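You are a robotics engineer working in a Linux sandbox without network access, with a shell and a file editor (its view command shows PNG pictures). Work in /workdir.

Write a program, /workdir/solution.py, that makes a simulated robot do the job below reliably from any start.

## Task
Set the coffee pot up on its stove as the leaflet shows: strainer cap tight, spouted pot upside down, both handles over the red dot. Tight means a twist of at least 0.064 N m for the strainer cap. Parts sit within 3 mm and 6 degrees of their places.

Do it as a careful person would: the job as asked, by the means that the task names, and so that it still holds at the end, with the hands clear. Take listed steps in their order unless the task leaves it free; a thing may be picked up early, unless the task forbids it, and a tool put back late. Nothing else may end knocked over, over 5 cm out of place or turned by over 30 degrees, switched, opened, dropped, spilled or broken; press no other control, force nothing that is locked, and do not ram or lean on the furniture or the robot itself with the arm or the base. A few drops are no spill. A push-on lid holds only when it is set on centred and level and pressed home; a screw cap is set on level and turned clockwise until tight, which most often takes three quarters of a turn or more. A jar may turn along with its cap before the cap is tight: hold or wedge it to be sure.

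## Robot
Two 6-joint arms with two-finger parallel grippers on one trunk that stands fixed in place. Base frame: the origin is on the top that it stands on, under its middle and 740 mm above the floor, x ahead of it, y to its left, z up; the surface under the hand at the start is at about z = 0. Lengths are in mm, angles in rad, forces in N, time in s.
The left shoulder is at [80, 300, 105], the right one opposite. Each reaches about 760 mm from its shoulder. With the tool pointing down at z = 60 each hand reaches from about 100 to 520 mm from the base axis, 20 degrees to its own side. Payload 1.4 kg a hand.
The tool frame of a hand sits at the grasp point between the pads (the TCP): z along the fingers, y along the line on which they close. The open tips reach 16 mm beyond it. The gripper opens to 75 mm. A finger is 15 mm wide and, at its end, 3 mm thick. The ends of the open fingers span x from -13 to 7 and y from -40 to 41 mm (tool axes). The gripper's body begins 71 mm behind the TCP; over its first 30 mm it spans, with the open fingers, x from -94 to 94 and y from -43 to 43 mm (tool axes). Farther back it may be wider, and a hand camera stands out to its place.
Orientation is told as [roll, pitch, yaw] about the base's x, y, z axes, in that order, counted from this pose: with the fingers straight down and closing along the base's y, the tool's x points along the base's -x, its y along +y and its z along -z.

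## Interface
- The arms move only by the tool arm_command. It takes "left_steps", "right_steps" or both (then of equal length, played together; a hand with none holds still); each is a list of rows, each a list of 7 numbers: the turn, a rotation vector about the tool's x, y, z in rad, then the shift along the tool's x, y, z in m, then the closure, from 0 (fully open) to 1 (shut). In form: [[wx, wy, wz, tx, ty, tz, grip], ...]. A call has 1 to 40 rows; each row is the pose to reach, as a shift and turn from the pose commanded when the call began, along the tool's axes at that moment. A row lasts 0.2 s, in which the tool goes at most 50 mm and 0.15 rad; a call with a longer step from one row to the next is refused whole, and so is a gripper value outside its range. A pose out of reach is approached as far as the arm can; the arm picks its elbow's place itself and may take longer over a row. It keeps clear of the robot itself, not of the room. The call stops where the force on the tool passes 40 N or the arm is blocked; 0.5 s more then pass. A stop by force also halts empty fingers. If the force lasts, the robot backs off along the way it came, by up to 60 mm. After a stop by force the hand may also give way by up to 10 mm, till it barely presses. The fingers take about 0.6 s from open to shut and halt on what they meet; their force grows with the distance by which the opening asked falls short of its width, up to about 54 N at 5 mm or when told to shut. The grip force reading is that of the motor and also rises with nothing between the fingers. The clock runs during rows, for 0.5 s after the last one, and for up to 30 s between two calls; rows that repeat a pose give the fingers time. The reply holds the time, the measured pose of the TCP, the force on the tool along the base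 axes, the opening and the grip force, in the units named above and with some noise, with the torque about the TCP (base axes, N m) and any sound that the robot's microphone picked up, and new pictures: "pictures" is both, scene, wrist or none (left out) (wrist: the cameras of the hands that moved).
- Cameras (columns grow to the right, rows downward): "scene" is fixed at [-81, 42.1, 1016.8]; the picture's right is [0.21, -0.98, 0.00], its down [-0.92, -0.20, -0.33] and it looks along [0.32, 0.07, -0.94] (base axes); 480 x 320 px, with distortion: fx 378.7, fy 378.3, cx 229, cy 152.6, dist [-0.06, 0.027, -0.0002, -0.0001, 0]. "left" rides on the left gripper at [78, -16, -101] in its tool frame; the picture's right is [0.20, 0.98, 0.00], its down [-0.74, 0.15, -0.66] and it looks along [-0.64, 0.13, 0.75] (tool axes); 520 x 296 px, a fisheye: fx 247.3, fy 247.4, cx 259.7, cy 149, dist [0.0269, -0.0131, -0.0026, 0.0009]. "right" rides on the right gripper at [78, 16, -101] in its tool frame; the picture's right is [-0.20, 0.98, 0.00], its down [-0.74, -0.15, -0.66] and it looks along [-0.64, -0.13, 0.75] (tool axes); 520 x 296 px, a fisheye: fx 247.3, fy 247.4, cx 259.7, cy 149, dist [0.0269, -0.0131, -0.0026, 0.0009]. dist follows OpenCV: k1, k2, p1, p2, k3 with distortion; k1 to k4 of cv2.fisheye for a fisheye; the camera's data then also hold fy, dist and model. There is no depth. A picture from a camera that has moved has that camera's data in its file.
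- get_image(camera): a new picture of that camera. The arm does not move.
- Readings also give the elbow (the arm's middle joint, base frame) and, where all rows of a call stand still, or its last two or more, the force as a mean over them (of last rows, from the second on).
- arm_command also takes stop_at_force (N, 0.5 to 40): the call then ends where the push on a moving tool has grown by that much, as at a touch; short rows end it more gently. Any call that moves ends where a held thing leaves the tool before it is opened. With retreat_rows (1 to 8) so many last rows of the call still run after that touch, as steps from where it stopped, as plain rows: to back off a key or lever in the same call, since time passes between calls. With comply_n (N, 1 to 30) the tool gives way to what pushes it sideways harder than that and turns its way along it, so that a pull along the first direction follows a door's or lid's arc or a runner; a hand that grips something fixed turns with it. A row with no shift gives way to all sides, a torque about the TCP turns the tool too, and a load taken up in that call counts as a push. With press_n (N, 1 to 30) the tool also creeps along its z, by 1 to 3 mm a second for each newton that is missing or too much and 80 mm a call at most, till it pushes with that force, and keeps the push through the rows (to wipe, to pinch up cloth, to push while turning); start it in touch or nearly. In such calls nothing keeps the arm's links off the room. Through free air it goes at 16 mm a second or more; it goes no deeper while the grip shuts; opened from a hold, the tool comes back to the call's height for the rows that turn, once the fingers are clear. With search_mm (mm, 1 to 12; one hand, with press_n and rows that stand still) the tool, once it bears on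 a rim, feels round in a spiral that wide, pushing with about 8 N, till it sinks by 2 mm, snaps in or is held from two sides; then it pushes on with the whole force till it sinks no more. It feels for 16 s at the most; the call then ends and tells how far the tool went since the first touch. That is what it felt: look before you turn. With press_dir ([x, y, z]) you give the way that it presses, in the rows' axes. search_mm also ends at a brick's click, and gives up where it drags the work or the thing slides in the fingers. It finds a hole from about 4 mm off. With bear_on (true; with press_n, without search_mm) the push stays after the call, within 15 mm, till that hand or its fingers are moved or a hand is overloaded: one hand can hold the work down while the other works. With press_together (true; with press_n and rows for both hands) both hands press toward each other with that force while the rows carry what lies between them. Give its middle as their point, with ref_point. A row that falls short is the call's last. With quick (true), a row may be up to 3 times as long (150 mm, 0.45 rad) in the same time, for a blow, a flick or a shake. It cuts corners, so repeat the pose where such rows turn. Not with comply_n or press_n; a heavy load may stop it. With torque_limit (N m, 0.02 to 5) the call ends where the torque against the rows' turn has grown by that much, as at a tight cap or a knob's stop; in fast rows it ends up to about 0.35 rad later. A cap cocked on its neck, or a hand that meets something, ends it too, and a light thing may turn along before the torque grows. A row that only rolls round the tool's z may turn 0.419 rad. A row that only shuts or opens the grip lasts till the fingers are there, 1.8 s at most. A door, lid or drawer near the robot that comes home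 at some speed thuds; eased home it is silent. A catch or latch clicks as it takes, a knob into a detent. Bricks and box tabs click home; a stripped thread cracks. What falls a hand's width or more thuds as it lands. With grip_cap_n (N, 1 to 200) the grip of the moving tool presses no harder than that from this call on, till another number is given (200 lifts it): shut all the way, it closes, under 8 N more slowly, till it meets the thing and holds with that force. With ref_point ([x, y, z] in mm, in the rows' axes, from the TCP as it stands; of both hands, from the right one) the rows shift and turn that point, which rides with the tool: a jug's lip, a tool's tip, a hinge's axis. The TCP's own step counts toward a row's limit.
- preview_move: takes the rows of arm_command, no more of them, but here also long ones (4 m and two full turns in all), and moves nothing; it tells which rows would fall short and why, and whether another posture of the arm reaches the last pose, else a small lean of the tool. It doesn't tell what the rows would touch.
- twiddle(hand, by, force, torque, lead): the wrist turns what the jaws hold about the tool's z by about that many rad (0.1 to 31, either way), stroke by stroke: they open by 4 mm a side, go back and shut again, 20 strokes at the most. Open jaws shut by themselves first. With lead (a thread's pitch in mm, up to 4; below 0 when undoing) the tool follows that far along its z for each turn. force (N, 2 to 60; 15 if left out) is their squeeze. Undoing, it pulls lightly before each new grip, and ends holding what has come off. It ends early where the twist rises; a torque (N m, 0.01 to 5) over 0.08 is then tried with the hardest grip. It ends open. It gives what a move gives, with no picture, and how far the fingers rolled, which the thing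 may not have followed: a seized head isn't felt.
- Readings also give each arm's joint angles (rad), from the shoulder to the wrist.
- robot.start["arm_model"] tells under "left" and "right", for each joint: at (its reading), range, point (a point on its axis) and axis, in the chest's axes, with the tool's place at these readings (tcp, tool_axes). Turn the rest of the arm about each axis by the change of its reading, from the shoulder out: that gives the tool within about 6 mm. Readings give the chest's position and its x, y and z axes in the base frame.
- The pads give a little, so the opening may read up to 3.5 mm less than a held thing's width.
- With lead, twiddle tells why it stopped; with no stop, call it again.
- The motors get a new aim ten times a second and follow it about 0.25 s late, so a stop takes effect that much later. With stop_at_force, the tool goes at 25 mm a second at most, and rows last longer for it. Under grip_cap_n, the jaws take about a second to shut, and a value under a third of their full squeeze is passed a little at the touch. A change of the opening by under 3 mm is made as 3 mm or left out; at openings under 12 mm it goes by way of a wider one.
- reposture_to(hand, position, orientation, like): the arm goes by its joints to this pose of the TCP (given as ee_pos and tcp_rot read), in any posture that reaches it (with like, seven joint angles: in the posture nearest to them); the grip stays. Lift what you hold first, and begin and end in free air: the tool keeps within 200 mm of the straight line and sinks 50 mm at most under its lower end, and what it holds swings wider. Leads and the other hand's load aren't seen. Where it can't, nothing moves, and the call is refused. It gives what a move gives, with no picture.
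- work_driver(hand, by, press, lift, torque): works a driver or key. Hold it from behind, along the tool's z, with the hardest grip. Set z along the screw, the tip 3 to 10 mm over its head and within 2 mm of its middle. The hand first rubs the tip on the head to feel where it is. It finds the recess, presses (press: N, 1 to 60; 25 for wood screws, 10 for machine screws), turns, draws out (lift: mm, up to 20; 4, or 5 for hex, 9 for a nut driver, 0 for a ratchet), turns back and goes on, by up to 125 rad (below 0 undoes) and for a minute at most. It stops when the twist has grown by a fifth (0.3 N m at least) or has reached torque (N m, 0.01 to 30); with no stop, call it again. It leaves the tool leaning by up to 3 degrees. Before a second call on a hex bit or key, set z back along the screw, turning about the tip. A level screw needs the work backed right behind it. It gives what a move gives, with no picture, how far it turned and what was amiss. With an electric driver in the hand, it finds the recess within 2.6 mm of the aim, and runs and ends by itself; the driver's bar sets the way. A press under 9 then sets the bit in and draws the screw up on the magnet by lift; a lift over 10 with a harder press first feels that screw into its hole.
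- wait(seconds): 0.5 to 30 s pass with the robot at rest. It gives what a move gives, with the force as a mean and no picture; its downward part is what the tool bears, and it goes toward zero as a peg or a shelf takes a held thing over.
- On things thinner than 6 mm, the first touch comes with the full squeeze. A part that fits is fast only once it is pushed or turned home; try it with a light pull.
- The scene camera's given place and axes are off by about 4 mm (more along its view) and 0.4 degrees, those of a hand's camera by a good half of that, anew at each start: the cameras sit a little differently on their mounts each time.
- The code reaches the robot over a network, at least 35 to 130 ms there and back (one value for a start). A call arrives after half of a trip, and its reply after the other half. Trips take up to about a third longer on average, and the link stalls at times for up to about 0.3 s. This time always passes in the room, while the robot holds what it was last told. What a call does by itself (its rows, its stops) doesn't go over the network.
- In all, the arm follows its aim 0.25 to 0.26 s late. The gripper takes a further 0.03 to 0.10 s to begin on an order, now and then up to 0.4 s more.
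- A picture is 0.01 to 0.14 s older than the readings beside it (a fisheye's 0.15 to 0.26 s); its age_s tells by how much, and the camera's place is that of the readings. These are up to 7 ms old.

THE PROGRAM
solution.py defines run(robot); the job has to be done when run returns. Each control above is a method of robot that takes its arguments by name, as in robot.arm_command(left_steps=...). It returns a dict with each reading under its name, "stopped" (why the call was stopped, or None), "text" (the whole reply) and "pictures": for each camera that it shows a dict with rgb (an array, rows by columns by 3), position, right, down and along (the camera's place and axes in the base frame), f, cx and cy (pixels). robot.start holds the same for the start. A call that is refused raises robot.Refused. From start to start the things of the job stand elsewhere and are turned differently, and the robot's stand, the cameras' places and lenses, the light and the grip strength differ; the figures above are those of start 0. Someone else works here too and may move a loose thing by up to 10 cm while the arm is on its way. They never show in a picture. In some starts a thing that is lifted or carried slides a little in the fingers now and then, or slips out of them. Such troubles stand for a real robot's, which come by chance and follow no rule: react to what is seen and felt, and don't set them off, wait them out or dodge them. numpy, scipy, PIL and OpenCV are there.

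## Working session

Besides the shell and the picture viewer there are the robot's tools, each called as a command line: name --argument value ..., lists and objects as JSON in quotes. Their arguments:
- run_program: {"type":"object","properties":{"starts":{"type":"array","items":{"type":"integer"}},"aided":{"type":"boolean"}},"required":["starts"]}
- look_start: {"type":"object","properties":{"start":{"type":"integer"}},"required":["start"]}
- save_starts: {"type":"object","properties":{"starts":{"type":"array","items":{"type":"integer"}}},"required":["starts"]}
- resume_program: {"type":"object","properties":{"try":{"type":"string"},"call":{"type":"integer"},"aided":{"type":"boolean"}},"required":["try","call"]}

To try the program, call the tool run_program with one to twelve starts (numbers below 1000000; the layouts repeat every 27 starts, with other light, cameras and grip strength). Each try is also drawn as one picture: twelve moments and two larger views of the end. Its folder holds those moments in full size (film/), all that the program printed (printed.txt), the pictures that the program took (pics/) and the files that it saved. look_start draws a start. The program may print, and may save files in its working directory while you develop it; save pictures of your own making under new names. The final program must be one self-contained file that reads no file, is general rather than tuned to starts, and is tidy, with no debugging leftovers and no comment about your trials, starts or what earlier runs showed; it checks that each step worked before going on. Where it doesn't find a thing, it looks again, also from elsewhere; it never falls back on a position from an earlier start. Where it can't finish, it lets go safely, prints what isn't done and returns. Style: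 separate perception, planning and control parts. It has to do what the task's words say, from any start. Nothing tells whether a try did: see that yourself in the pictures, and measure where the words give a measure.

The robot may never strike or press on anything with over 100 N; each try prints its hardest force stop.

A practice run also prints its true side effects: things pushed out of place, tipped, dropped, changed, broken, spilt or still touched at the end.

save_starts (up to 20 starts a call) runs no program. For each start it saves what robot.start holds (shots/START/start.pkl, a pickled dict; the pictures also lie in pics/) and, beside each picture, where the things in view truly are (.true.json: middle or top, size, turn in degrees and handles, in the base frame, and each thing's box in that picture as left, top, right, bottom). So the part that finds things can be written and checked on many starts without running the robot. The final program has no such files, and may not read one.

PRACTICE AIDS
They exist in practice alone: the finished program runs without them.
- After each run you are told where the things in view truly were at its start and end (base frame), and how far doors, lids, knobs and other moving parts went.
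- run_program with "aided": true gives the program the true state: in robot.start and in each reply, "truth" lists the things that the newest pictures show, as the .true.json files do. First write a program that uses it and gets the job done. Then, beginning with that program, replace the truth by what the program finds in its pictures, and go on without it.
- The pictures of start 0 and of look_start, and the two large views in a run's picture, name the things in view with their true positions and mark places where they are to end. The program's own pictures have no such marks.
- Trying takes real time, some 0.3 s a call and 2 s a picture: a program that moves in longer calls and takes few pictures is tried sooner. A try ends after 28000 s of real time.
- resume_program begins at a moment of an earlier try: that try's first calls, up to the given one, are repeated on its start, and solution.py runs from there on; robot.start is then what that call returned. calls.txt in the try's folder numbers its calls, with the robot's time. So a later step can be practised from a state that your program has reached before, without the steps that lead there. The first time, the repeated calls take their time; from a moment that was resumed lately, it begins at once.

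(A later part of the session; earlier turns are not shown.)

```bash
cd /workdir && cat src/3_perception.py src/4_tracking.py
```

```text
# ======================================================================================
# Perception: pictures
# ======================================================================================

def ramp(values, start, end):
    return np.clip((values - start) / (end - start), 0, 1)


def sample(image, pixels, outside=0.0):
    pixels = np.asarray(pixels, np.float32)
    rows = pixels.reshape(len(pixels), -1, 2)
    return cv2.remap(image, rows[..., 0], rows[..., 1], cv2.INTER_LINEAR,
                     borderValue=outside).reshape(pixels.shape[:-1])


class Picture:
    """A picture with its lens, balanced on the colour of the table."""

    def __init__(self, data, usual_wood=None):
        axes = np.array([data["right"], data["down"], data["along"]], float).T
        self.pose = pose(data["position"], Rotation.from_matrix(axes).as_matrix())
        self.focal = np.array([data["f"], data.get("fy", data["f"])])
        self.centre = np.array([data["cx"], data["cy"]])
        self.distortion = np.array(data.get("dist", np.zeros(5)), float)
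        self.is_fisheye = data.get("model") == "fisheye"
        rgb = np.asarray(data["rgb"], np.float32) + 4
        self.wood = self.table_colour(rgb, usual_wood)
        self.balanced = rgb / self.wood
        red, green, blue = np.moveaxis(self.balanced * np.float32([165, 135, 95]), -1, 0)
        self.channels = [(red + 2 * green + blue) / 4, red - blue, red - green, blue.copy()]
        self.usable = np.ones(rgb.shape[:2], np.float32)
        if self.is_fisheye:
            rows, columns = np.indices(rgb.shape[:2])
            self.usable[np.hypot(columns - self.centre[0], rows - self.centre[1]) > 250] = 0

    @staticmethod
    def table_colour(rgb, usual):
        red, green, blue = np.moveaxis(rgb, -1, 0)
        tint, hue = (red - blue) / (red + blue), (green - blue) / np.maximum(red - blue, 1)
        wood = (tint > 0.13) & (tint < 0.45) & (hue > 0.48) & (hue < 0.9) & (green > 70)
        if wood.mean() < 0.05:
            return np.float32([169, 139, 99]) if usual is None else usual
        return np.median(rgb[wood], axis=0)

    def pixels(self, points):
        """Where points, given in the camera's frame, show; far outside where they cannot."""
        x, y, z = np.moveaxis(points, -1, 0)
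        k = self.distortion
        if self.is_fisheye:
            radius = np.hypot(x, y) + 1e-9
            angle = np.arctan2(radius, z)
            square = angle ** 2
            scale = angle * (1 + square * (k[0] + square * (k[1] + square * (k[2] + square * k[3])))) / radius
            flat, is_seen = np.stack([x * scale, y * scale], -1), angle < 1.4
        else:
            x, y = x / np.maximum(z, 1), y / np.maximum(z, 1)
            square = x * x + y * y
            scale = 1 + square * (k[0] + square * (k[1] + square * k[4]))
            flat = np.stack([x * scale + 2 * k[2] * x * y + k[3] * (square + 2 * x * x),
                             y * scale + 2 * k[3] * x * y + k[2] * (square + 2 * y * y)], -1)
            is_seen = square < 2.2
        return np.where(is_seen[..., None], flat * self.focal + self.centre, -999.0)

    def project(self, points):
        return self.pixels(carry(inverse(self.pose), points))

    def mask_hull(self, points, grow=0):
        """Marks the hull of points, given in the camera's frame, as of no use."""
        pixels = self.pixels(points)
        pixels = pixels[pixels[:, 0] > -900]
        if len(pixels) > 2:
            hull = cv2.convexHull(np.round(pixels).astype(np.int32))
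            cv2.fillConvexPoly(self.usable, hull, 0)
            if grow:
                cv2.polylines(self.usable, [hull], True, 0, 2 * grow)

    def mask_balls(self, balls):
        for *centre, radius in balls:
            centre = carry(inverse(self.pose), centre)
            if centre[2] > 1.5 * radius:
                self.mask_hull(centre + ring(radius, 0, 10))

    def mask_solids(self, solids):
        for solid in solids:
            self.mask_hull(carry(inverse(self.pose), solid.outline()))

    def mask_fingers(self, tool_in_camera, opening):
        for side, k in itertools.product((-1, 1), range(len(FINGER_PROFILE) - 1)):
            corners = [(x, side * (opening / 2 + y), z) for z, back, front, thick in FINGER_PROFILE[k:k + 2]
                       for x in (back, front) for y in (0, thick)]
            self.mask_hull(carry(tool_in_camera, corners), grow=4)
        self.mask_hull(carry(tool_in_camera, lattice((-98, 10), range(-70, 71, 20), (-66, -90))))

    def materials(self):
        """For each material, from -1 to 1 how well a pixel agrees with it; 0 where hidden."""
        red, green, blue = np.moveaxis(np.log(cv2.GaussianBlur(self.balanced, (0, 0), 0.5)), -1, 0)
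        light, cold = green, blue - red
        reddish = red - green + 0.35 * cold
        metal = ramp(cold, 0.2, 0.4)
        brown = ramp(reddish, 0.02, 0.06) * ramp(light, -0.1, -0.35) * ramp(cold, 0.48, 0.36)
        black = ramp(light, -0.35, -0.75)
        brass = ramp(cold, -0.05, -0.28) * ramp(reddish, 0.1, 0.03)
        chances = {
            "metal": metal, "thin metal": ramp(cold, 0.04, 0.2), "bright metal": metal * ramp(light, -0.55, -0.25),
            "brown": brown, "black": black, "brass": brass, "red": ramp(reddish, 0.12, 0.24),
            "wood": ramp(cold, 0.32, 0.14) * (1 - black) * ramp(reddish, 0.09, 0.05) * (1 - 0.5 * brass)}
        return {name: ((2 * chance - 1) * self.usable).astype(np.float32)
                for name, chance in chances.items()}


# ======================================================================================
# Perception: finding things by their colours
# ======================================================================================

Find = namedtuple("Find", "score x y yaw")


def find(picture, materials, patches, area, step, turns, strictness=0.5, count=1):
    """The best places on the table, within (x0, y0, x1, y1), for a set of coloured patches."""
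    margin = int(max(norm(points[:, :2]).max() for _, points in patches) / step) + 2
    xs, ys = np.arange(area[0], area[2], step), np.arange(area[1], area[3], step)
    grid = np.stack(np.meshgrid(area[0] + step * np.arange(-margin, len(xs) + margin),
                                area[1] + step * np.arange(-margin, len(ys) + margin), [0.0],
                                indexing="ij"), -1)[:, :, 0]
    layers = {(material, z): sample(materials[material], picture.project(grid + (0, 0, z)))
              for material, points in patches for z in set(points[:, 2])}
    best, best_yaw = np.full((len(xs), len(ys)), -1.0), np.zeros((len(xs), len(ys)))
    for yaw in np.arange(turns) * 2 * pi / turns:
        agreements = []
        for material, points in patches:
            cells = np.round(carry(upright(yaw=yaw), points) / step).astype(int) + margin
            agreements.append(sum(layers[material, z][i:i + len(xs), j:j + len(ys)]
                                  for (i, j, _), z in zip(cells, points[:, 2])) / len(points))
        score = (1 - strictness) * np.mean(agreements, 0) + strictness * np.min(agreements, 0)
        best_yaw[score > best] = yaw
        best = np.maximum(best, score)
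    best = cv2.GaussianBlur(best, (0, 0), 0.7)
    finds = []
    for _ in range(count):
        i, j = np.unravel_index(best.argmax(), best.shape)
        finds.append(Find(float(best[i, j]), xs[i], ys[j], best_yaw[i, j]))
        best[np.hypot(*np.meshgrid(xs - xs[i], ys - ys[j], indexing="ij")) < 45] = -1
    return finds


# ======================================================================================
# Perception: fitting a thing's edges in a close picture
# ======================================================================================

# pose: the thing in the camera's frame. information, pull: the normal equations of a twist
# from that pose. support: the share of the edges that was found. surprise: the squared
# distance from the guess, in standard deviations.
Fit = namedtuple("Fit", "pose information pull support count surprise")

# These edges show only against some backgrounds or from close by, so they count for no support.
FAINT = ("foot", "close")


class Outline:
    """The points on a thing's edges that can be seen from an eye, in the thing's frame."""

    def __init__(self, edges, eye, is_on_table):
        parts = []
        for group, edge in enumerate(edges):
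            points, outward = edge.points, edge.outward
            if edge.side == "rod":
                outward = unit(np.cross(edge.tangent, eye - points)) * outward.sum(1)[:, None]
                points = points + outward
            view = unit(eye - points)
            facing = (view * unit(outward)).sum(1)
            is_seen = {"far": facing < -0.02, "near": facing > 0.05, "foot": (facing > 0.05) & (not is_on_table),
                       "close": norm(eye - points) < 170}.get(edge.side, facing < 2)
            is_seen &= (view[:, 2] > 0.1) | (edge.side == "rod")
            labels = np.tile([group, edge.channel, edge.look, edge.side in FAINT], (len(points), 1))
            points = points + edge.drift * facing[:, None] * outward
            parts.append(np.hstack([points, outward, edge.tangent, labels])[is_seen])
        self.rows = np.vstack(parts)

    def keep(self, which):
        self.rows = self.rows[which]

    @property
    def points(self):
        return self.rows[:, :3]

    @property
    def groups(self):
        return self.rows[:, 9].astype(int)

    @property
    def is_faint(self):
        return self.rows[:, 12] > 0

    def is_grey_on_grey(self, picture, pixels, normals):
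        """Which points of a metal rim have no warm colour on either side, and so cannot show."""
        sides = [sample(picture.channels[WARMTH], pixels + offset * normals) for offset in (-3, 3)]
        return (self.rows[:, 10] == WARMTH) & (np.maximum(*sides) < 28)

    def trace(self, picture, in_camera):
        """The points' pixels, their normals, and how a twist moves them along these."""
        points = carry(in_camera, self.points)
        pixels = picture.pixels(points)
        slopes = np.stack([picture.pixels(points + 0.1 * axis) - pixels for axis in in_camera[:3, :3].T], -1) * 10
        along = unit(np.einsum("nij,nj->ni", slopes, self.rows[:, 6:9]))
        normals = along[:, ::-1] * (1, -1)
        normals *= np.sign(np.einsum("ni,nij,nj->n", normals, slopes, self.rows[:, 3:6]))[:, None]
        shifts = np.einsum("ni,nij->nj", normals, slopes)
        return pixels, normals, np.hstack([shifts, np.cross(self.points, shifts)])

    def steps(self, picture, pixels, normals, reach):
        """Offsets along the normals, and at each the step in the picture that the edge should make."""
        offsets = np.arange(-reach - 3, reach + 3.1, 0.5)
        spots = (pixels[:, None, None] + offsets[:, None, None] * normals[:, None, None]
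                 + np.array([[-1], [0], [1]]) * (normals[:, ::-1] * (1, -1))[:, None, None])
        profiles = np.array([sample(channel, spots).mean(-1) for channel in picture.channels[:BLUE]])
        slopes = 2 * gaussian_filter1d(profiles, 1.4, order=1)
        own, looks = (self.rows[:, 10].astype(int), np.arange(len(spots))), self.rows[:, 11:12]
        change = np.hypot(slopes[BRIGHTNESS], 0.7 * slopes[WARMTH])
        before = np.pad(maximum_filter1d(change, 11), ((0, 0), (11, 0)))[:, :-11]
        steps = np.select([looks == DARK_LINE, looks == END_OF_SMOOTH],
                          [6 * gaussian_filter1d(profiles[own], 1.8, order=2), (change - 2) * ramp(before, 7, 3.5)],
                          looks * slopes[own])
        return offsets[6:-6], (steps * (sample(picture.usable, spots[:, :, 1]) > 0.99))[:, 6:-6]


def best_twist(offsets, steps, slopes, spread):
    """Searches, by ever closer random draws, for the twist that lays the most points on edges."""
    random = np.random.default_rng(0)
    merit = np.clip(steps / 9, 0, 1)
    root = np.linalg.cholesky(spread + 1e-10 * np.eye(6))
    slopes = slopes @ root
    draws = np.vstack([np.zeros(6), 1.3 * random.normal(size=(2500, 6))])
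    for blur in (3, 2, 1.5, 1, 0.5):
        cells = np.round((slopes @ draws.T - offsets[0]) * 2).astype(int).clip(-1, len(offsets))
        table = np.pad(gaussian_filter1d(merit, blur, axis=1), ((0, 0), (0, 1)))
        scores = np.take_along_axis(table, cells, 1).sum(0) - 0.25 * (draws ** 2).sum(1)
        best = draws[np.argsort(-scores)[:25]]
        jitter = random.multivariate_normal(np.zeros(6), 0.4 * np.cov(best.T) + 1e-4 * np.eye(6), 500)
        draws = np.vstack([best, np.repeat(best, 20, 0) + jitter])
    return root @ draws[0]


def nearest_edges(offsets, steps):
    """For each point the offset of the best step near it, and whether there is one."""
    rows = np.arange(len(steps))
    inner = steps[:, 1:-1]
    is_peak = (inner >= steps[:, :-2]) & (inner > steps[:, 2:]) & (inner > 3.5)
    peak = np.argmax(is_peak * inner * np.exp(-0.5 * (offsets[1:-1] / 1.2) ** 2), 1)
    before, top, after = (steps[rows, peak + k] for k in range(3))
    fine = 0.25 * (before - after) / np.minimum(before - 2 * top + after, -1e-6)
    return np.where(is_peak[rows, peak], offsets[peak + 1] + fine, 9.0), is_peak[rows, peak]


def fit_edges(picture, outline, guess, spread):
    """Fits an outline, from a guess of its pose in the camera with a covariance."""
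    pixels, normals, slopes = outline.trace(picture, guess)
    doubt = np.sqrt(np.einsum("ni,ij,nj->n", slopes, spread, slopes).max())
    fitted = guess
    if doubt > 0.5:
        reach = int(min(3.5 * doubt + 2, 20))
        fitted = guess @ from_twist(best_twist(*outline.steps(picture, pixels, normals, reach), slopes, spread))
    biases = np.eye(outline.groups.max() + 1)[outline.groups]
    for tolerance in (1.5, 1.0, 0.6, 0.45, 0.45):
        pixels, normals, slopes = outline.trace(picture, fitted)
        misses, is_found = nearest_edges(*outline.steps(picture, pixels, normals, 3))
        weights = is_found / (1 + (misses / tolerance) ** 2) / 0.6 ** 2
        columns = np.hstack([slopes, 0.2 * biases, 0.1 * normals])
        normal = (columns.T * weights) @ np.column_stack([columns, misses])
        side = np.linalg.solve(normal[6:, 6:-1] + np.eye(len(normal) - 6), normal[6:])
        reduced = normal[:6] - normal[:6, 6:-1] @ side
        information, pull = reduced[:, :6], reduced[:, -1]
        moved = to_twist(inverse(guess) @ fitted)
        twist = np.linalg.solve(np.eye(6) + spread @ information, spread @ pull - moved)
        fitted, pull = fitted @ from_twist(twist), pull - information @ twist
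    moved = to_twist(inverse(guess) @ fitted)
    surprise = moved @ np.linalg.solve(spread + 1e-10 * np.eye(6), moved)
    is_shown = (sample(picture.usable, pixels) > 0.99) & ~outline.is_faint
    is_met = is_shown & (np.abs(misses) < 0.8)
    is_due = is_met | (is_shown & ~outline.is_grey_on_grey(picture, pixels, normals))
    support = is_met.sum() / max(is_due.sum(), 0.45 * is_shown.sum(), 10)
    return Fit(fitted, information, pull, support, int(is_shown.sum()), surprise)


# ======================================================================================
# Perception: the estimate of where everything truly is
# ======================================================================================

def spread_of(across, up, tilt, yaw):
    return np.array([across, across, up, tilt, tilt, yaw])


JOINT_PLAY = np.array([0.002, 0.002, 0.002, 0.004, 0.004, 0.004])
ARM_ERRORS = {
    "base": spread_of(15, 6, 0.015, 0.012), "camera": np.array([2, 2, 2, 0.004, 0.004, 0.004]),
    "offset": np.array([0.03, 0.03, 0.03, 0.05, 0.05, 0.05]), "play": JOINT_PLAY,
    "gain": np.full(6, 0.003), "sag": np.array([0, 0.004, 0.004, 0.01, 0.01, 0.01])}


def gravity_torques(tool, points, axes):
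    """Roughly what the arm's own weight puts on each joint, in N m."""
    centres = np.array([(points[1] + points[2]) / 2, (points[2] + points[3]) / 2, points[3], points[4],
                        0.6 * points[5] + 0.4 * tool[:3, 3]])
    weights = np.array([0.01, 0.009, 0.004, 0.004, 0.008])
    beyond = np.triu(np.ones((6, 5)), -1) * weights
    levers = beyond @ centres - beyond.sum(1)[:, None] * points
    return levers[:, 0] * axes[:, 1] - levers[:, 1] * axes[:, 0]


class World:
    """A Kalman filter over the arms' errors and the things' poses.

    Each thing is kept in the frame of its parent: the table (None), a hand or another thing.
    """

    def __init__(self):
        names = [(hand, kind) for hand in HANDS for kind in ARM_ERRORS] + list(THINGS)
        self.slot = {name: slice(6 * k, 6 * k + 6) for k, name in enumerate(names)}
        self.covariance = np.zeros((6 * len(names), 6 * len(names)))
        self.joints, self.parent, self.value = {}, {}, {}
        for hand, kind in names[:-len(THINGS)]:
            self.value[hand, kind] = np.zeros(6)
            self.loosen((hand, kind), ARM_ERRORS[kind])
        for hand in HANDS:
            self.parent[hand, "base"], self.value[hand, "base"] = None, pose(FOOT[hand])
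            self.parent[hand, "camera"], self.value[hand, "camera"] = hand, CAMERA_IN_TOOL[hand]
        for hand in HANDS:
            # Straight ahead of its foot an arm reads its position within a few millimetres.
            ahead = pose(FOOT[hand] + (300, 0, 90), DOWN)
            self.joints[hand] = joints_for(hand, ahead)
            self.correct(hand, None, ahead, np.diag([1, 1, 1, 0, 0, 0]) / 3 ** 2)

    # --- reading the estimate

    def things(self):
        return [name for name in THINGS if name in self.parent]

    def held_by(self, hand):
        return next((name for name in self.things() if self.parent[name] == hand), None)

    def with_riders(self, name):
        """A thing and all that it carries."""
        return [name] + [rider for other in self.things() if self.parent[other] == name
                         for rider in self.with_riders(other)]

    def joint_terms(self, hand, q):
        return {"offset": 1.0, "play": 1.0, "gain": q - (0, 0.3, 1.3, 1.2, pi / 2, 0),
                "sag": gravity_torques(*arm_chain(hand, q))}

    def joint_error(self, hand, q):
        return sum(term * self.value[hand, kind] for kind, term in self.joint_terms(hand, q).items())

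    def tool_at(self, hand, q):
        """The true pose of the tool at these joint readings."""
        return self.value[hand, "base"] @ pose(-FOOT[hand]) @ tool_pose(hand, q + self.joint_error(hand, q))

    def joints_at(self, hand, tool):
        """The joint readings at which the tool truly has this pose; None beyond reach."""
        true = joints_for(hand, pose(FOOT[hand]) @ inverse(self.value[hand, "base"]) @ tool)
        if true is None:
            return None
        return true - self.joint_error(hand, true - self.value[hand, "offset"])

    def pose_of(self, name):
        if name is None:
            return np.eye(4)
        if name in HANDS:
            return self.tool_at(name, self.joints[name])
        return self.pose_of(self.parent[name]) @ self.value[name]

    def slopes_of(self, name):
        """How the errors of the estimate twist a frame, in its own axes."""
        if name is None:
            return np.zeros((6, len(self.covariance)))
        if name in HANDS:
            q = self.joints[name]
            true = q + self.joint_error(name, q)
            tool = tool_pose(name, true)
            slopes = adjoint(inverse(tool) @ pose(FOOT[name])) @ self.slopes_of((name, "base"))
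            by_joint = np.kron(np.eye(2), tool[:3, :3].T) @ jacobian(name, true)
            for kind, term in self.joint_terms(name, q).items():
                slopes[:, self.slot[name, kind]] = by_joint * term
            return slopes
        slopes = adjoint(inverse(self.value[name])) @ self.slopes_of(self.parent[name])
        slopes[:, self.slot[name]] += np.eye(6)
        return slopes

    def relative(self, name, seen_from):
        """The pose of one frame in another, with its slopes."""
        between = inverse(self.pose_of(seen_from)) @ self.pose_of(name)
        return between, self.slopes_of(name) - adjoint(inverse(between)) @ self.slopes_of(seen_from)

    def doubt(self, name, seen_from):
        slopes = self.relative(name, seen_from)[1]
        return slopes @ self.covariance @ slopes.T

    # --- changing it

    def loosen(self, name, spread):
        self.covariance[self.slot[name], self.slot[name]] += np.diag(np.square(spread))

    def put(self, name, parent, local, spread):
        """Forgets what was known of a thing's pose and starts anew."""
        self.parent[name], self.value[name] = parent, local
        self.covariance[self.slot[name]] = self.covariance[:, self.slot[name]] = 0
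        self.loosen(name, spread)

    def hand_over(self, name, parent):
        """From now on the thing moves with another parent."""
        local, slopes = self.relative(name, parent)
        change = np.eye(len(self.covariance))
        change[self.slot[name]] = slopes
        self.covariance = change @ self.covariance @ change.T
        self.parent[name], self.value[name] = parent, local

    def rest(self, name, height, play):
        """Takes in that a part stands level on its parent, at a height and about on its axis."""
        seated = upright(z=height, yaw=yaw_of(self.value[name]))
        self.correct(name, self.parent[name], seated, np.diag(spread_of(play, 0.25, 0.003, np.inf) ** -2))

    def move_joints(self, hand, q):
        """Takes in new readings. The play in a joint is renewed as it turns."""
        kept = np.exp(-np.abs(q - self.joints[hand]) / 0.15)
        slot = self.slot[hand, "play"]
        self.joints[hand] = q
        self.value[hand, "play"] = self.value[hand, "play"] * kept
        self.covariance[slot] *= kept[:, None]
        self.covariance[:, slot] *= kept
        self.loosen((hand, "play"), JOINT_PLAY * np.sqrt(1 - kept ** 2))

    def correct(self, name, seen_from, measured, information, pull=np.zeros(6)):
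        """Takes in a measurement of one frame's pose in another."""
        total = np.zeros(len(self.covariance))
        for _ in range(3):
            between, slopes = self.relative(name, seen_from)
            miss = to_twist(inverse(between) @ measured) + slopes @ total
            shared = self.covariance @ slopes.T
            gain = shared @ np.linalg.inv(np.eye(6) + information @ slopes @ shared)
            change = gain @ (information @ miss + pull) - total
            total += change
            for key, value in self.value.items():
                step = change[self.slot[key]]
                self.value[key] = value @ from_twist(step) if value.ndim == 2 else value + step
        self.covariance -= gain @ information @ shared.T
        self.covariance = (self.covariance + self.covariance.T) / 2
```

```bash
cd /workdir && cat src/5_eyes.py src/7_control.py
```

```text
# ======================================================================================
# Perception: from pictures to the estimate
# ======================================================================================

CANS = ("boiler", "pot")
TABLE_AREA = (-200, -860, 760, 860)
SEARCH_ORDER = {"stove": 0.48, "burner": 0.28, "boiler": 0.45, "pot": 0.45, "basket": 0.4, "cap": 0.38}
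SLIPPED = spread_of(3, 4, 0.1, 0.12)


def on_table(across, yaw):
    """The doubt about a thing that stands on the table."""
    return spread_of(across, 0.05, 0.0005, yaw)


def trust(fit):
    return 0.0 if fit is None or fit.surprise > 30 else fit.support


class Eyes:
    """Keeps the estimate up to date from pictures."""

    def __init__(self, world):
        self.world = world
        self.opening = dict.fromkeys(HANDS, FULL_OPENING)
        self.wood = {}
        self.leaflet = None
        self.fixtures = MAST + ARM_STANDS
        self.confirmed = set()
        self.mistakes = []
        self.table_points = [(0.0, 0.0), *(foot[:2] for foot in FOOT.values())]

    def balls_of(self, hand):
        return arm_balls(hand, self.world.joints[hand], finger_balls(self.opening[hand]), self.world.pose_of(hand))

    def solids_of(self, name):
        frame = self.world.pose_of(name)
        return [solid.placed(frame) for solid in THINGS[name].solids]

    def prepare(self, camera, data):
        """The picture, with what the robot and the fixtures hide marked in it."""
        picture = Picture(data, self.wood.get(camera))
        self.wood[camera] = picture.wood
        if camera in HANDS:
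            self.world.move_joints(camera, joints_for(camera, picture.pose @ inverse(CAMERA_IN_TOOL[camera])))
            picture.pose = self.world.pose_of((camera, "camera"))
            picture.mask_fingers(inverse(self.world.value[camera, "camera"]), self.opening[camera])
        else:
            for hand in HANDS:
                picture.mask_balls(self.balls_of(hand))
            picture.mask_solids(MAST + ARM_STANDS)
        return picture

    def find_leaflet(self, picture):
        found = find(picture, picture.materials(), LEAFLET_PATCHES, (-500, -1000, 1000, 1000), 12, 90, 0.2)[0]
        if found.score > 0.2:
            self.leaflet = upright(found.x, found.y, 0, found.yaw)
            # The wall is taken to be close behind the leaflet, unless the arms are farther back.
            balls = np.vstack([self.balls_of(hand) for hand in HANDS])
            depth = max(WALL_BEHIND_LEAFLET, (carry(inverse(self.leaflet), balls[:, :3])[:, 1] + balls[:, 3]).max() + 15)
            self.fixtures += [solid.placed(self.leaflet) for solid in LEAFLET_SOLIDS + [WALL.placed(upright(y=depth))]]

    def materials_in(self, picture):
        """The materials in a picture, but for those that are printed on the leaflet."""
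        usable = picture.usable.copy()
        if self.leaflet is not None:
            picture.mask_solids([solid.placed(self.leaflet) for solid in LEAFLET_SOLIDS])
        materials, picture.usable = picture.materials(), usable
        return materials

    def map_table(self, picture):
        """Notes where a picture shows bare table."""
        spots = lattice(range(60, 500, 20), range(-460, 461, 20), [0])
        wood = sample(self.materials_in(picture)["wood"], picture.project(spots[:, None] + ring(20, 0, 12)))
        self.table_points += list(spots[wood.min(1) > 0.3, :2])

    def is_on_table(self, spot, margin):
        things = [self.world.pose_of(name)[:2, 3] for name in self.confirmed if self.world.parent[name] is None]
        hull = cv2.convexHull(np.float32(self.table_points + things))
        return cv2.pointPolygonTest(hull, (float(spot[0]), float(spot[1])), True) > margin

    def scan(self, picture, doubt):
        """Searches the whole table for the things that are not known yet."""
        materials, fixtures = self.materials_in(picture), SolidSet(self.fixtures)
        for name in [name for name in SEARCH_ORDER if name not in self.world.things()]:
            kinds = CANS if name in CANS else [name]
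            finds = [found for kind in kinds for found in find(
                picture, materials, THINGS[kind].patches, TABLE_AREA, 4, 48 if THINGS[kind].has_yaw else 1, count=5)]
            for found in sorted(finds, reverse=True):
                place = upright(found.x, found.y, 0, found.yaw)
                is_mistake = any(other in kinds and norm(spot - place[:2, 3]) < 30 for other, spot in self.mistakes)
                if (found.score > SEARCH_ORDER[name] and not is_mistake and not self.is_taken(place, name)
                        and fixtures.distances(np.array([[found.x, found.y, 15]])).min() > 10):
                    self.world.put(name, None, place, on_table(doubt, 0.12))
                    break

    def forget(self, name):
        """Gives up a thing's place. A find that was never confirmed is not taken again."""
        if name not in self.confirmed:
            self.mistakes.append((name, self.world.pose_of(name)[:2, 3]))
        for lost in self.world.with_riders(name):
            self.confirmed.discard(lost)
            del self.world.parent[lost]

    def unevenness(self, picture, name):
        """How mottled a can's top is: the boiler is open there, the pot shows its flat bottom."""
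        points = np.vstack([ring(radius, 60, radius) for radius in range(3, 25, 3)])
        pixels = picture.project(carry(self.world.pose_of(name), points))
        is_shown = sample(picture.usable, pixels) > 0.99
        light = np.log(sample(cv2.GaussianBlur(picture.channels[BLUE], (0, 0), 1), pixels, 1.0))[is_shown]
        x, y, _ = points[is_shown].T
        terms = np.column_stack([x ** 0, x, y, x * x, x * y, y * y])
        return np.abs(light - terms @ np.linalg.lstsq(terms, light, rcond=None)[0]).mean()

    def outline_of(self, name, picture, in_camera):
        """The thing's edges that nothing hides."""
        eye = inverse(in_camera)[:3, 3]
        outline = Outline(THINGS[name].edges, eye, self.world.parent[name] is None)
        points = carry(picture.pose @ in_camera, outline.points)
        is_hidden = sample(picture.usable, picture.project(points)) < 0.5 if len(points) else np.zeros(0, bool)
        for solid in THINGS[name].solids:
            is_hidden |= solid.hides(outline.points, eye, -1.5)
        for other in set(self.world.things()) - {name}:
            for solid in self.solids_of(other):
                is_hidden |= solid.hides(points, picture.pose[:3, 3], 0.5)
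        outline.keep(~is_hidden)
        return outline

    def fit(self, name, picture, guess, spread):
        outline = self.outline_of(name, picture, guess)
        if (~outline.is_faint).sum() < 12 or norm(guess[:3, 3]) > 450:
            return None
        return fit_edges(picture, outline, guess, spread)

    def observe(self, hand, picture, wanted):
        """Fits what a hand's picture shows, and searches for the wanted things. Returns those found."""
        world, seen = self.world, set()
        for name in dict.fromkeys([*wanted, *(name for name in THINGS if name in self.confirmed)]):
            if world.parent[name] is not None:
                is_seen = self.follow(hand, picture, name, may_have_slipped=name in wanted)
            else:
                is_sure = np.trace(world.doubt(name, (hand, "camera"))[:3, :3]) < 8 ** 2
                is_seen = is_sure and self.follow(hand, picture, name)
                if not is_seen and (name in wanted or (is_sure and self.is_gone(hand, picture, name))):
                    is_seen = self.seek(hand, picture, name)
            if is_seen:
                seen.add(name)
        return seen

    def fit_in_place(self, hand, picture, name, shift=np.zeros(6)):
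        """Fits a thing about where it is expected, allowing for a shift."""
        world, camera = self.world, (hand, "camera")
        picture.pose = world.pose_of(camera)
        spread = world.doubt(name, camera) + np.diag(shift ** 2)
        return self.fit(name, picture, world.relative(name, camera)[0], spread)

    def is_gone(self, hand, picture, name):
        """Whether a thing's place is in plain view, and the thing is not there."""
        fit = self.fit_in_place(hand, picture, name)
        return fit is not None and fit.count > 30 and fit.support < 0.25

    def follow(self, hand, picture, name, may_have_slipped=False):
        """Corrects the estimate by a thing that is about where it is expected. Tells whether it is."""
        fit = self.fit_in_place(hand, picture, name)
        if may_have_slipped and trust(fit) < 0.8:
            slipped = self.fit_in_place(hand, picture, name, SLIPPED)
            if trust(slipped) > max(trust(fit) + 0.2, 0.65):
                self.world.loosen(name, SLIPPED)
                fit = slipped
        if trust(fit) < 0.5:
            return False
        self.world.correct(name, (hand, "camera"), fit.pose, fit.information, fit.pull)
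        return True

    def seek(self, hand, picture, name, reach=130):
        """Searches the table round a thing's last place for it, and fits it there."""
        world, camera, thing = self.world, (hand, "camera"), THINGS[name]
        picture.pose = world.pose_of(camera)
        x, y = world.pose_of(name)[:2, 3]
        for found in find(picture, self.materials_in(picture), thing.patches,
                          (x - reach, y - reach, x + reach, y + reach), 3, 60 if thing.has_yaw else 1, count=3):
            place = upright(found.x, found.y, 0, found.yaw if thing.has_yaw else yaw_of(world.pose_of(name)))
            if found.score < 0.2 or self.is_taken(place, name):
                continue
            guess = inverse(picture.pose) @ place
            fit = self.fit(name, picture, guess, self.spread_after_find(name, camera, guess))
            if fit and fit.support > 0.55:
                miss = to_twist(inverse(world.relative(name, camera)[0]) @ fit.pose)
                expected = world.doubt(name, camera) + np.diag(spread_of(0.5, 2, 0.03, 0.03) ** 2)
                if miss @ np.linalg.solve(expected, miss) > 16:
                    world.put(name, None, place, on_table(60, 0.6))
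                world.correct(name, camera, fit.pose, fit.information, fit.pull)
                return True
        return False

    def is_taken(self, place, name):
        """Whether another thing is known to be there."""
        solids = [solid for other in self.world.things() if other != name and self.world.parent[other] is None
                  for solid in self.solids_of(other)]
        return bool(solids) and SolidSet(solids).distances(carry(place, [(0, 0, 10)])).min() < 12

    def spread_after_find(self, name, camera, guess):
        """What stays in doubt once it is known where in the picture a thing shows."""
        top = pose((0, 0, THINGS[name].patches[0][1][0, 2]))
        ray = inverse(guess @ top)[:3, 3]
        across = (np.eye(3) - np.outer(unit(ray), unit(ray))) @ adjoint(inverse(top))[:3]
        information = across.T @ across / 3 ** 2 + np.diag([0, 0, 0, 0, 0, 1 / 0.08 ** 2])
        spread = self.world.doubt(name, camera) + np.diag(on_table(60, 0.6) ** 2)
        return np.linalg.solve(np.eye(6) + spread @ information, spread)


# ======================================================================================
# Control
# ======================================================================================

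# The most that a row moves: the TCP in mm, the tool and any joint in rad.
BRISK, CARRYING, GENTLE = (38, 0.125, 0.16), (22, 0.08, 0.11), (5, 0.04, 0.04)
JOINT_STIFFNESS = np.array([80.0, 80.0, 80.0, 10.0, 10.0, 10.0])
MAX_ROWS = 40


class Lag:
    """How far each joint stays behind its command: by a bias, and by friction against its way."""

    def __init__(self):
        self.values = np.column_stack([[0, 0, 0.004, 0, 0, 0], [0.005, 0.009, 0.009, 0.008, 0.005, 0.006]])
        self.covariances = np.tile(np.diag([0.004, 0.002]) ** 2, (6, 1, 1))

    def expected(self, ways):
        return self.values[:, 0] - ways * self.values[:, 1]

    def loosen(self, bias):
        self.covariances += np.diag([bias, bias / 4]) ** 2

    def learn(self, ways, lags, scatter):
        for j in np.nonzero(ways)[0]:
            row = np.array([1.0, -ways[j]])
            shared = self.covariances[j] @ row
            gain = shared / (row @ shared + scatter ** 2)
            self.values[j] += gain * np.clip(lags[j] - row @ self.values[j], -0.01, 0.01)
            self.covariances[j] -= np.outer(gain, shared)
        self.values[:, 1] = self.values[:, 1].clip(0.001, 0.03)


class Arm:
    """Drives one arm, so that its tool truly gets where it is sent."""

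    def __init__(self, robot, eyes, hand):
        self.robot, self.eyes, self.world, self.hand = robot, eyes, eyes.world, hand
        self.lag = Lag()
        self.commanded = None
        self.closure = 0.0
        self.take(robot.start)

    @property
    def joints(self):
        return self.world.joints[self.hand]

    @property
    def tool(self):
        return self.world.pose_of(self.hand)

    @property
    def opening(self):
        return self.eyes.opening[self.hand]

    @property
    def resting_command(self):
        return self.joints - self.lag.expected(0)

    def take(self, reply):
        """Takes in the readings; the TCP's position is finer than the joint angles."""
        q = np.array(reply[f"{self.hand}_joint angles"], float)[MOVING_JOINTS]
        miss = reply[f"{self.hand}_ee_pos"] - tool_pose(self.hand, q)[:3, 3]
        self.world.move_joints(self.hand, q + np.linalg.pinv(jacobian(self.hand, q)[:3]) @ miss)
        self.eyes.opening[self.hand] = float(reply[f"{self.hand}_gripper_width"])
        self.reply = reply

    def anchor(self):
        """Commands the pose that the arm has, so that its command is known."""
        self.commanded = tool_pose(self.hand, self.resting_command)
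        angles = Rotation.from_matrix(self.commanded[:3, :3] @ DOWN).as_euler("xyz")
        try:
            self.take(self.robot.reposture_to(hand=self.hand, position=self.commanded[:3, 3].tolist(),
                                              orientation=angles.tolist()))
        except self.robot.Refused:
            self.lag.loosen(0.01)

    def play(self, commands, closures=None, **options):
        """Sends joint commands as rows."""
        if self.commanded is None:
            self.anchor()
        tools = [tool_pose(self.hand, q) for q in commands]
        closures = [self.closure] * len(tools) if closures is None else closures
        twists = [to_twist(inverse(self.commanded) @ tool) for tool in tools]
        rows = [[*map(float, twist[3:]), *map(float, twist[:3] / 1000), float(closure)]
                for twist, closure in zip(twists, closures)]
        try:
            reply = self.robot.arm_command(**{f"{self.hand}_steps": rows}, **options)
        except self.robot.Refused as refusal:
            self.commanded = None
            raise Trouble(f"a move of the {self.hand} arm was refused: {refusal}") from refusal
        self.take(reply)
        self.commanded, self.closure = tools[-1], closures[-1]
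        if reply["stopped"]:
            self.commanded = None
            raise Trouble(f"the {self.hand} arm was stopped: {reply['stopped']}")

    def timed(self, waypoints, speed):
        """Splits joint waypoints into runs of rows, each with a soft start and end."""
        tools = [tool_pose(self.hand, q) for q in waypoints]
        twists = np.array([to_twist(inverse(a) @ b) for a, b in zip(tools, tools[1:])])
        steps = np.column_stack([norm(twists[:, :3]), norm(twists[:, 3:]), np.abs(np.diff(waypoints, axis=0)).max(1)])
        clock = np.concatenate([[0], np.cumsum((steps / speed).max(1) + 1e-6)])
        runs = int(max(clock[-1] / (MAX_ROWS - 8), norm(twists[:, 3:]).sum() / 2.8)) + 1
        length = clock[-1] / runs
        count = next(n for n in range(1, MAX_ROWS) if self.paces(n).sum() >= length)
        times = np.cumsum(self.paces(count)) * length / self.paces(count).sum()
        return [np.column_stack([np.interp(run * length + times, clock, joint) for joint in waypoints.T])
                for run in range(runs)]

    @staticmethod
    def paces(count):
        return np.minimum(np.minimum(np.arange(1, count + 1), np.arange(count, 0, -1)) / 3, 1)

    def waypoints(self, tools):
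        joints = [self.world.joints_at(self.hand, tool) for tool in tools]
        if any(q is None or (q < JOINT_LOW).any() or (q > JOINT_HIGH).any() for q in joints):
            raise Trouble(f"a pose is out of the {self.hand} arm's reach")
        return np.array(joints)

    def leading(self, start, run):
        """Commands that lead each joint by its lag, and the way in which each joint turns last."""
        commands, ways, turning_point = [], np.zeros(6), start
        for q in run:
            has_moved = (np.abs(q - turning_point) > 0.0004) | ((q - turning_point) * ways > 0)
            ways = np.where(has_moved, np.sign(q - turning_point), ways)
            turning_point = np.where(has_moved, q, turning_point)
            commands.append(q - self.lag.expected(ways))
        return commands, ways

    def follow(self, tools, speed, is_free=True, look=False):
        """Goes through true poses of the tool; at the end the joints slacken."""
        runs = self.timed(np.vstack([self.joints, self.waypoints(tools)]), speed)
        for run in runs:
            start = self.joints
            commands, ways = self.leading(start, run)
            self.play(commands + [commands[-1], commands[-1], run[-1] - self.lag.expected(0)],
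                      **({"pictures": "wrist"} if look and run is runs[-1] else {}))
            if is_free:
                extent = min(norm(run[-1] - start), 0.5)
                self.lag.loosen(0.0004 + 0.004 * extent)
                self.lag.learn(ways, self.joints - commands[-1], 0.003 + 0.008 * extent)

    def go(self, tool, speed=GENTLE, **options):
        self.follow(straight_line(self.tool, tool), speed, **options)

    def press_along(self, tools, push):
        """Follows poses while pressing straight down with a force, which stays on.

        The soft joints turn an offset of their commands into that force. Returns the clockwise
        twist that the hand then exerts, with the friction of its joints, in N m.
        """
        run = self.waypoints(tools)
        commands = [command - push * jacobian(self.hand, q)[2] / 1000 / JOINT_STIFFNESS
                    for command, q in zip(self.leading(run[0], run)[0], run)]
        self.play(self.ramp_to(commands[0]) + commands[1:] + commands[-1:] * 3)
        return self.reply[f"{self.hand}_wrist_torque"][2]

    def ramp_to(self, command):
        if self.commanded is None:
            self.anchor()
        start = joints_for(self.hand, self.commanded)
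        return list(np.linspace(start, command, int(np.abs(command - start).max() / 0.025) + 2)[1:])

    def relax(self):
        """Takes a push off."""
        self.play(self.ramp_to(self.resting_command))

    def set_opening(self, opening, rows=3, **options):
        closures = np.linspace(self.closure, 1 - np.clip(opening / FULL_OPENING, 0, 1), rows + 1)[1:].tolist()
        self.play([self.resting_command] * (rows + 2), closures + closures[-1:] * 2, **options)
        self.lag.loosen(0.002)

    def picture(self):
        """The hand's newest picture."""
        pictures = self.reply.get("pictures") or self.robot.get_image(camera=self.hand)["pictures"]
        self.reply = {}
        return self.eyes.prepare(self.hand, pictures[self.hand])


class Crew:
    """Both arms, and what is known of the table."""

    def __init__(self, robot):
        self.robot = robot
        self.world = World()
        self.eyes = Eyes(self.world)
        self.arms = {hand: Arm(robot, self.eyes, hand) for hand in HANDS}
        self.last_picture = None

    def space(self, hand):
        return Space(self.eyes, hand).mind_other_arm(self.eyes)

    def hands_by_distance(self, name):
        return sorted(HANDS, key=lambda hand: norm(self.world.pose_of(name)[:3, 3] - FOOT[hand]))

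    def nearest_hand(self, name):
        return min(HANDS, key=lambda hand: norm(self.world.pose_of(name)[:3, 3] - self.world.pose_of(hand)[:3, 3]))

    def travel(self, hand, tool, margin=ROUTE_MARGIN, look=False):
        """Goes to a pose round everything in the way; if need be, the other arm makes more room."""
        arm = self.arms[hand]
        try:
            route = self.space(hand).route(arm.tool, tool, margin)
        except Trouble:
            self.park(other_hand(hand), 1.3)
            route = self.space(hand).route(arm.tool, tool, margin / 2)
        arm.follow(route, CARRYING if self.world.held_by(hand) else BRISK, look=look)

    def park(self, hand, swing=0.5):
        """Draws an arm up and outward, out of the other one's way."""
        arm, space = self.arms[hand], self.space(hand)
        tool = parking_place(space, swing)
        if norm(to_twist(inverse(arm.tool) @ tool)) > 30:
            try:
                route = space.route(arm.tool, tool, 25)
            except Trouble:
                route = space.route(arm.tool, tool, ROUTE_MARGIN / 2)
            arm.follow(route, BRISK)

    def look(self, hand, *wanted):
        """Takes in a picture of a hand's camera. Returns the things that were found in it."""
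        self.last_picture = self.arms[hand].picture()
        return self.eyes.observe(hand, self.last_picture, wanted)

    def view(self, hand, name, turn=0.0, margin=25):
        """Goes to look at a thing from close by. Tells whether it was found; None if out of reach."""
        self.park(other_hand(hand))
        point = carry(self.world.pose_of(name), (0, 0, THINGS[name].height / 2))
        tool = best_view(self.space(hand), point, margin, turn)
        if tool is None:
            return None
        self.travel(hand, tool, margin, look=True)
        return name in self.look(hand, name)
```

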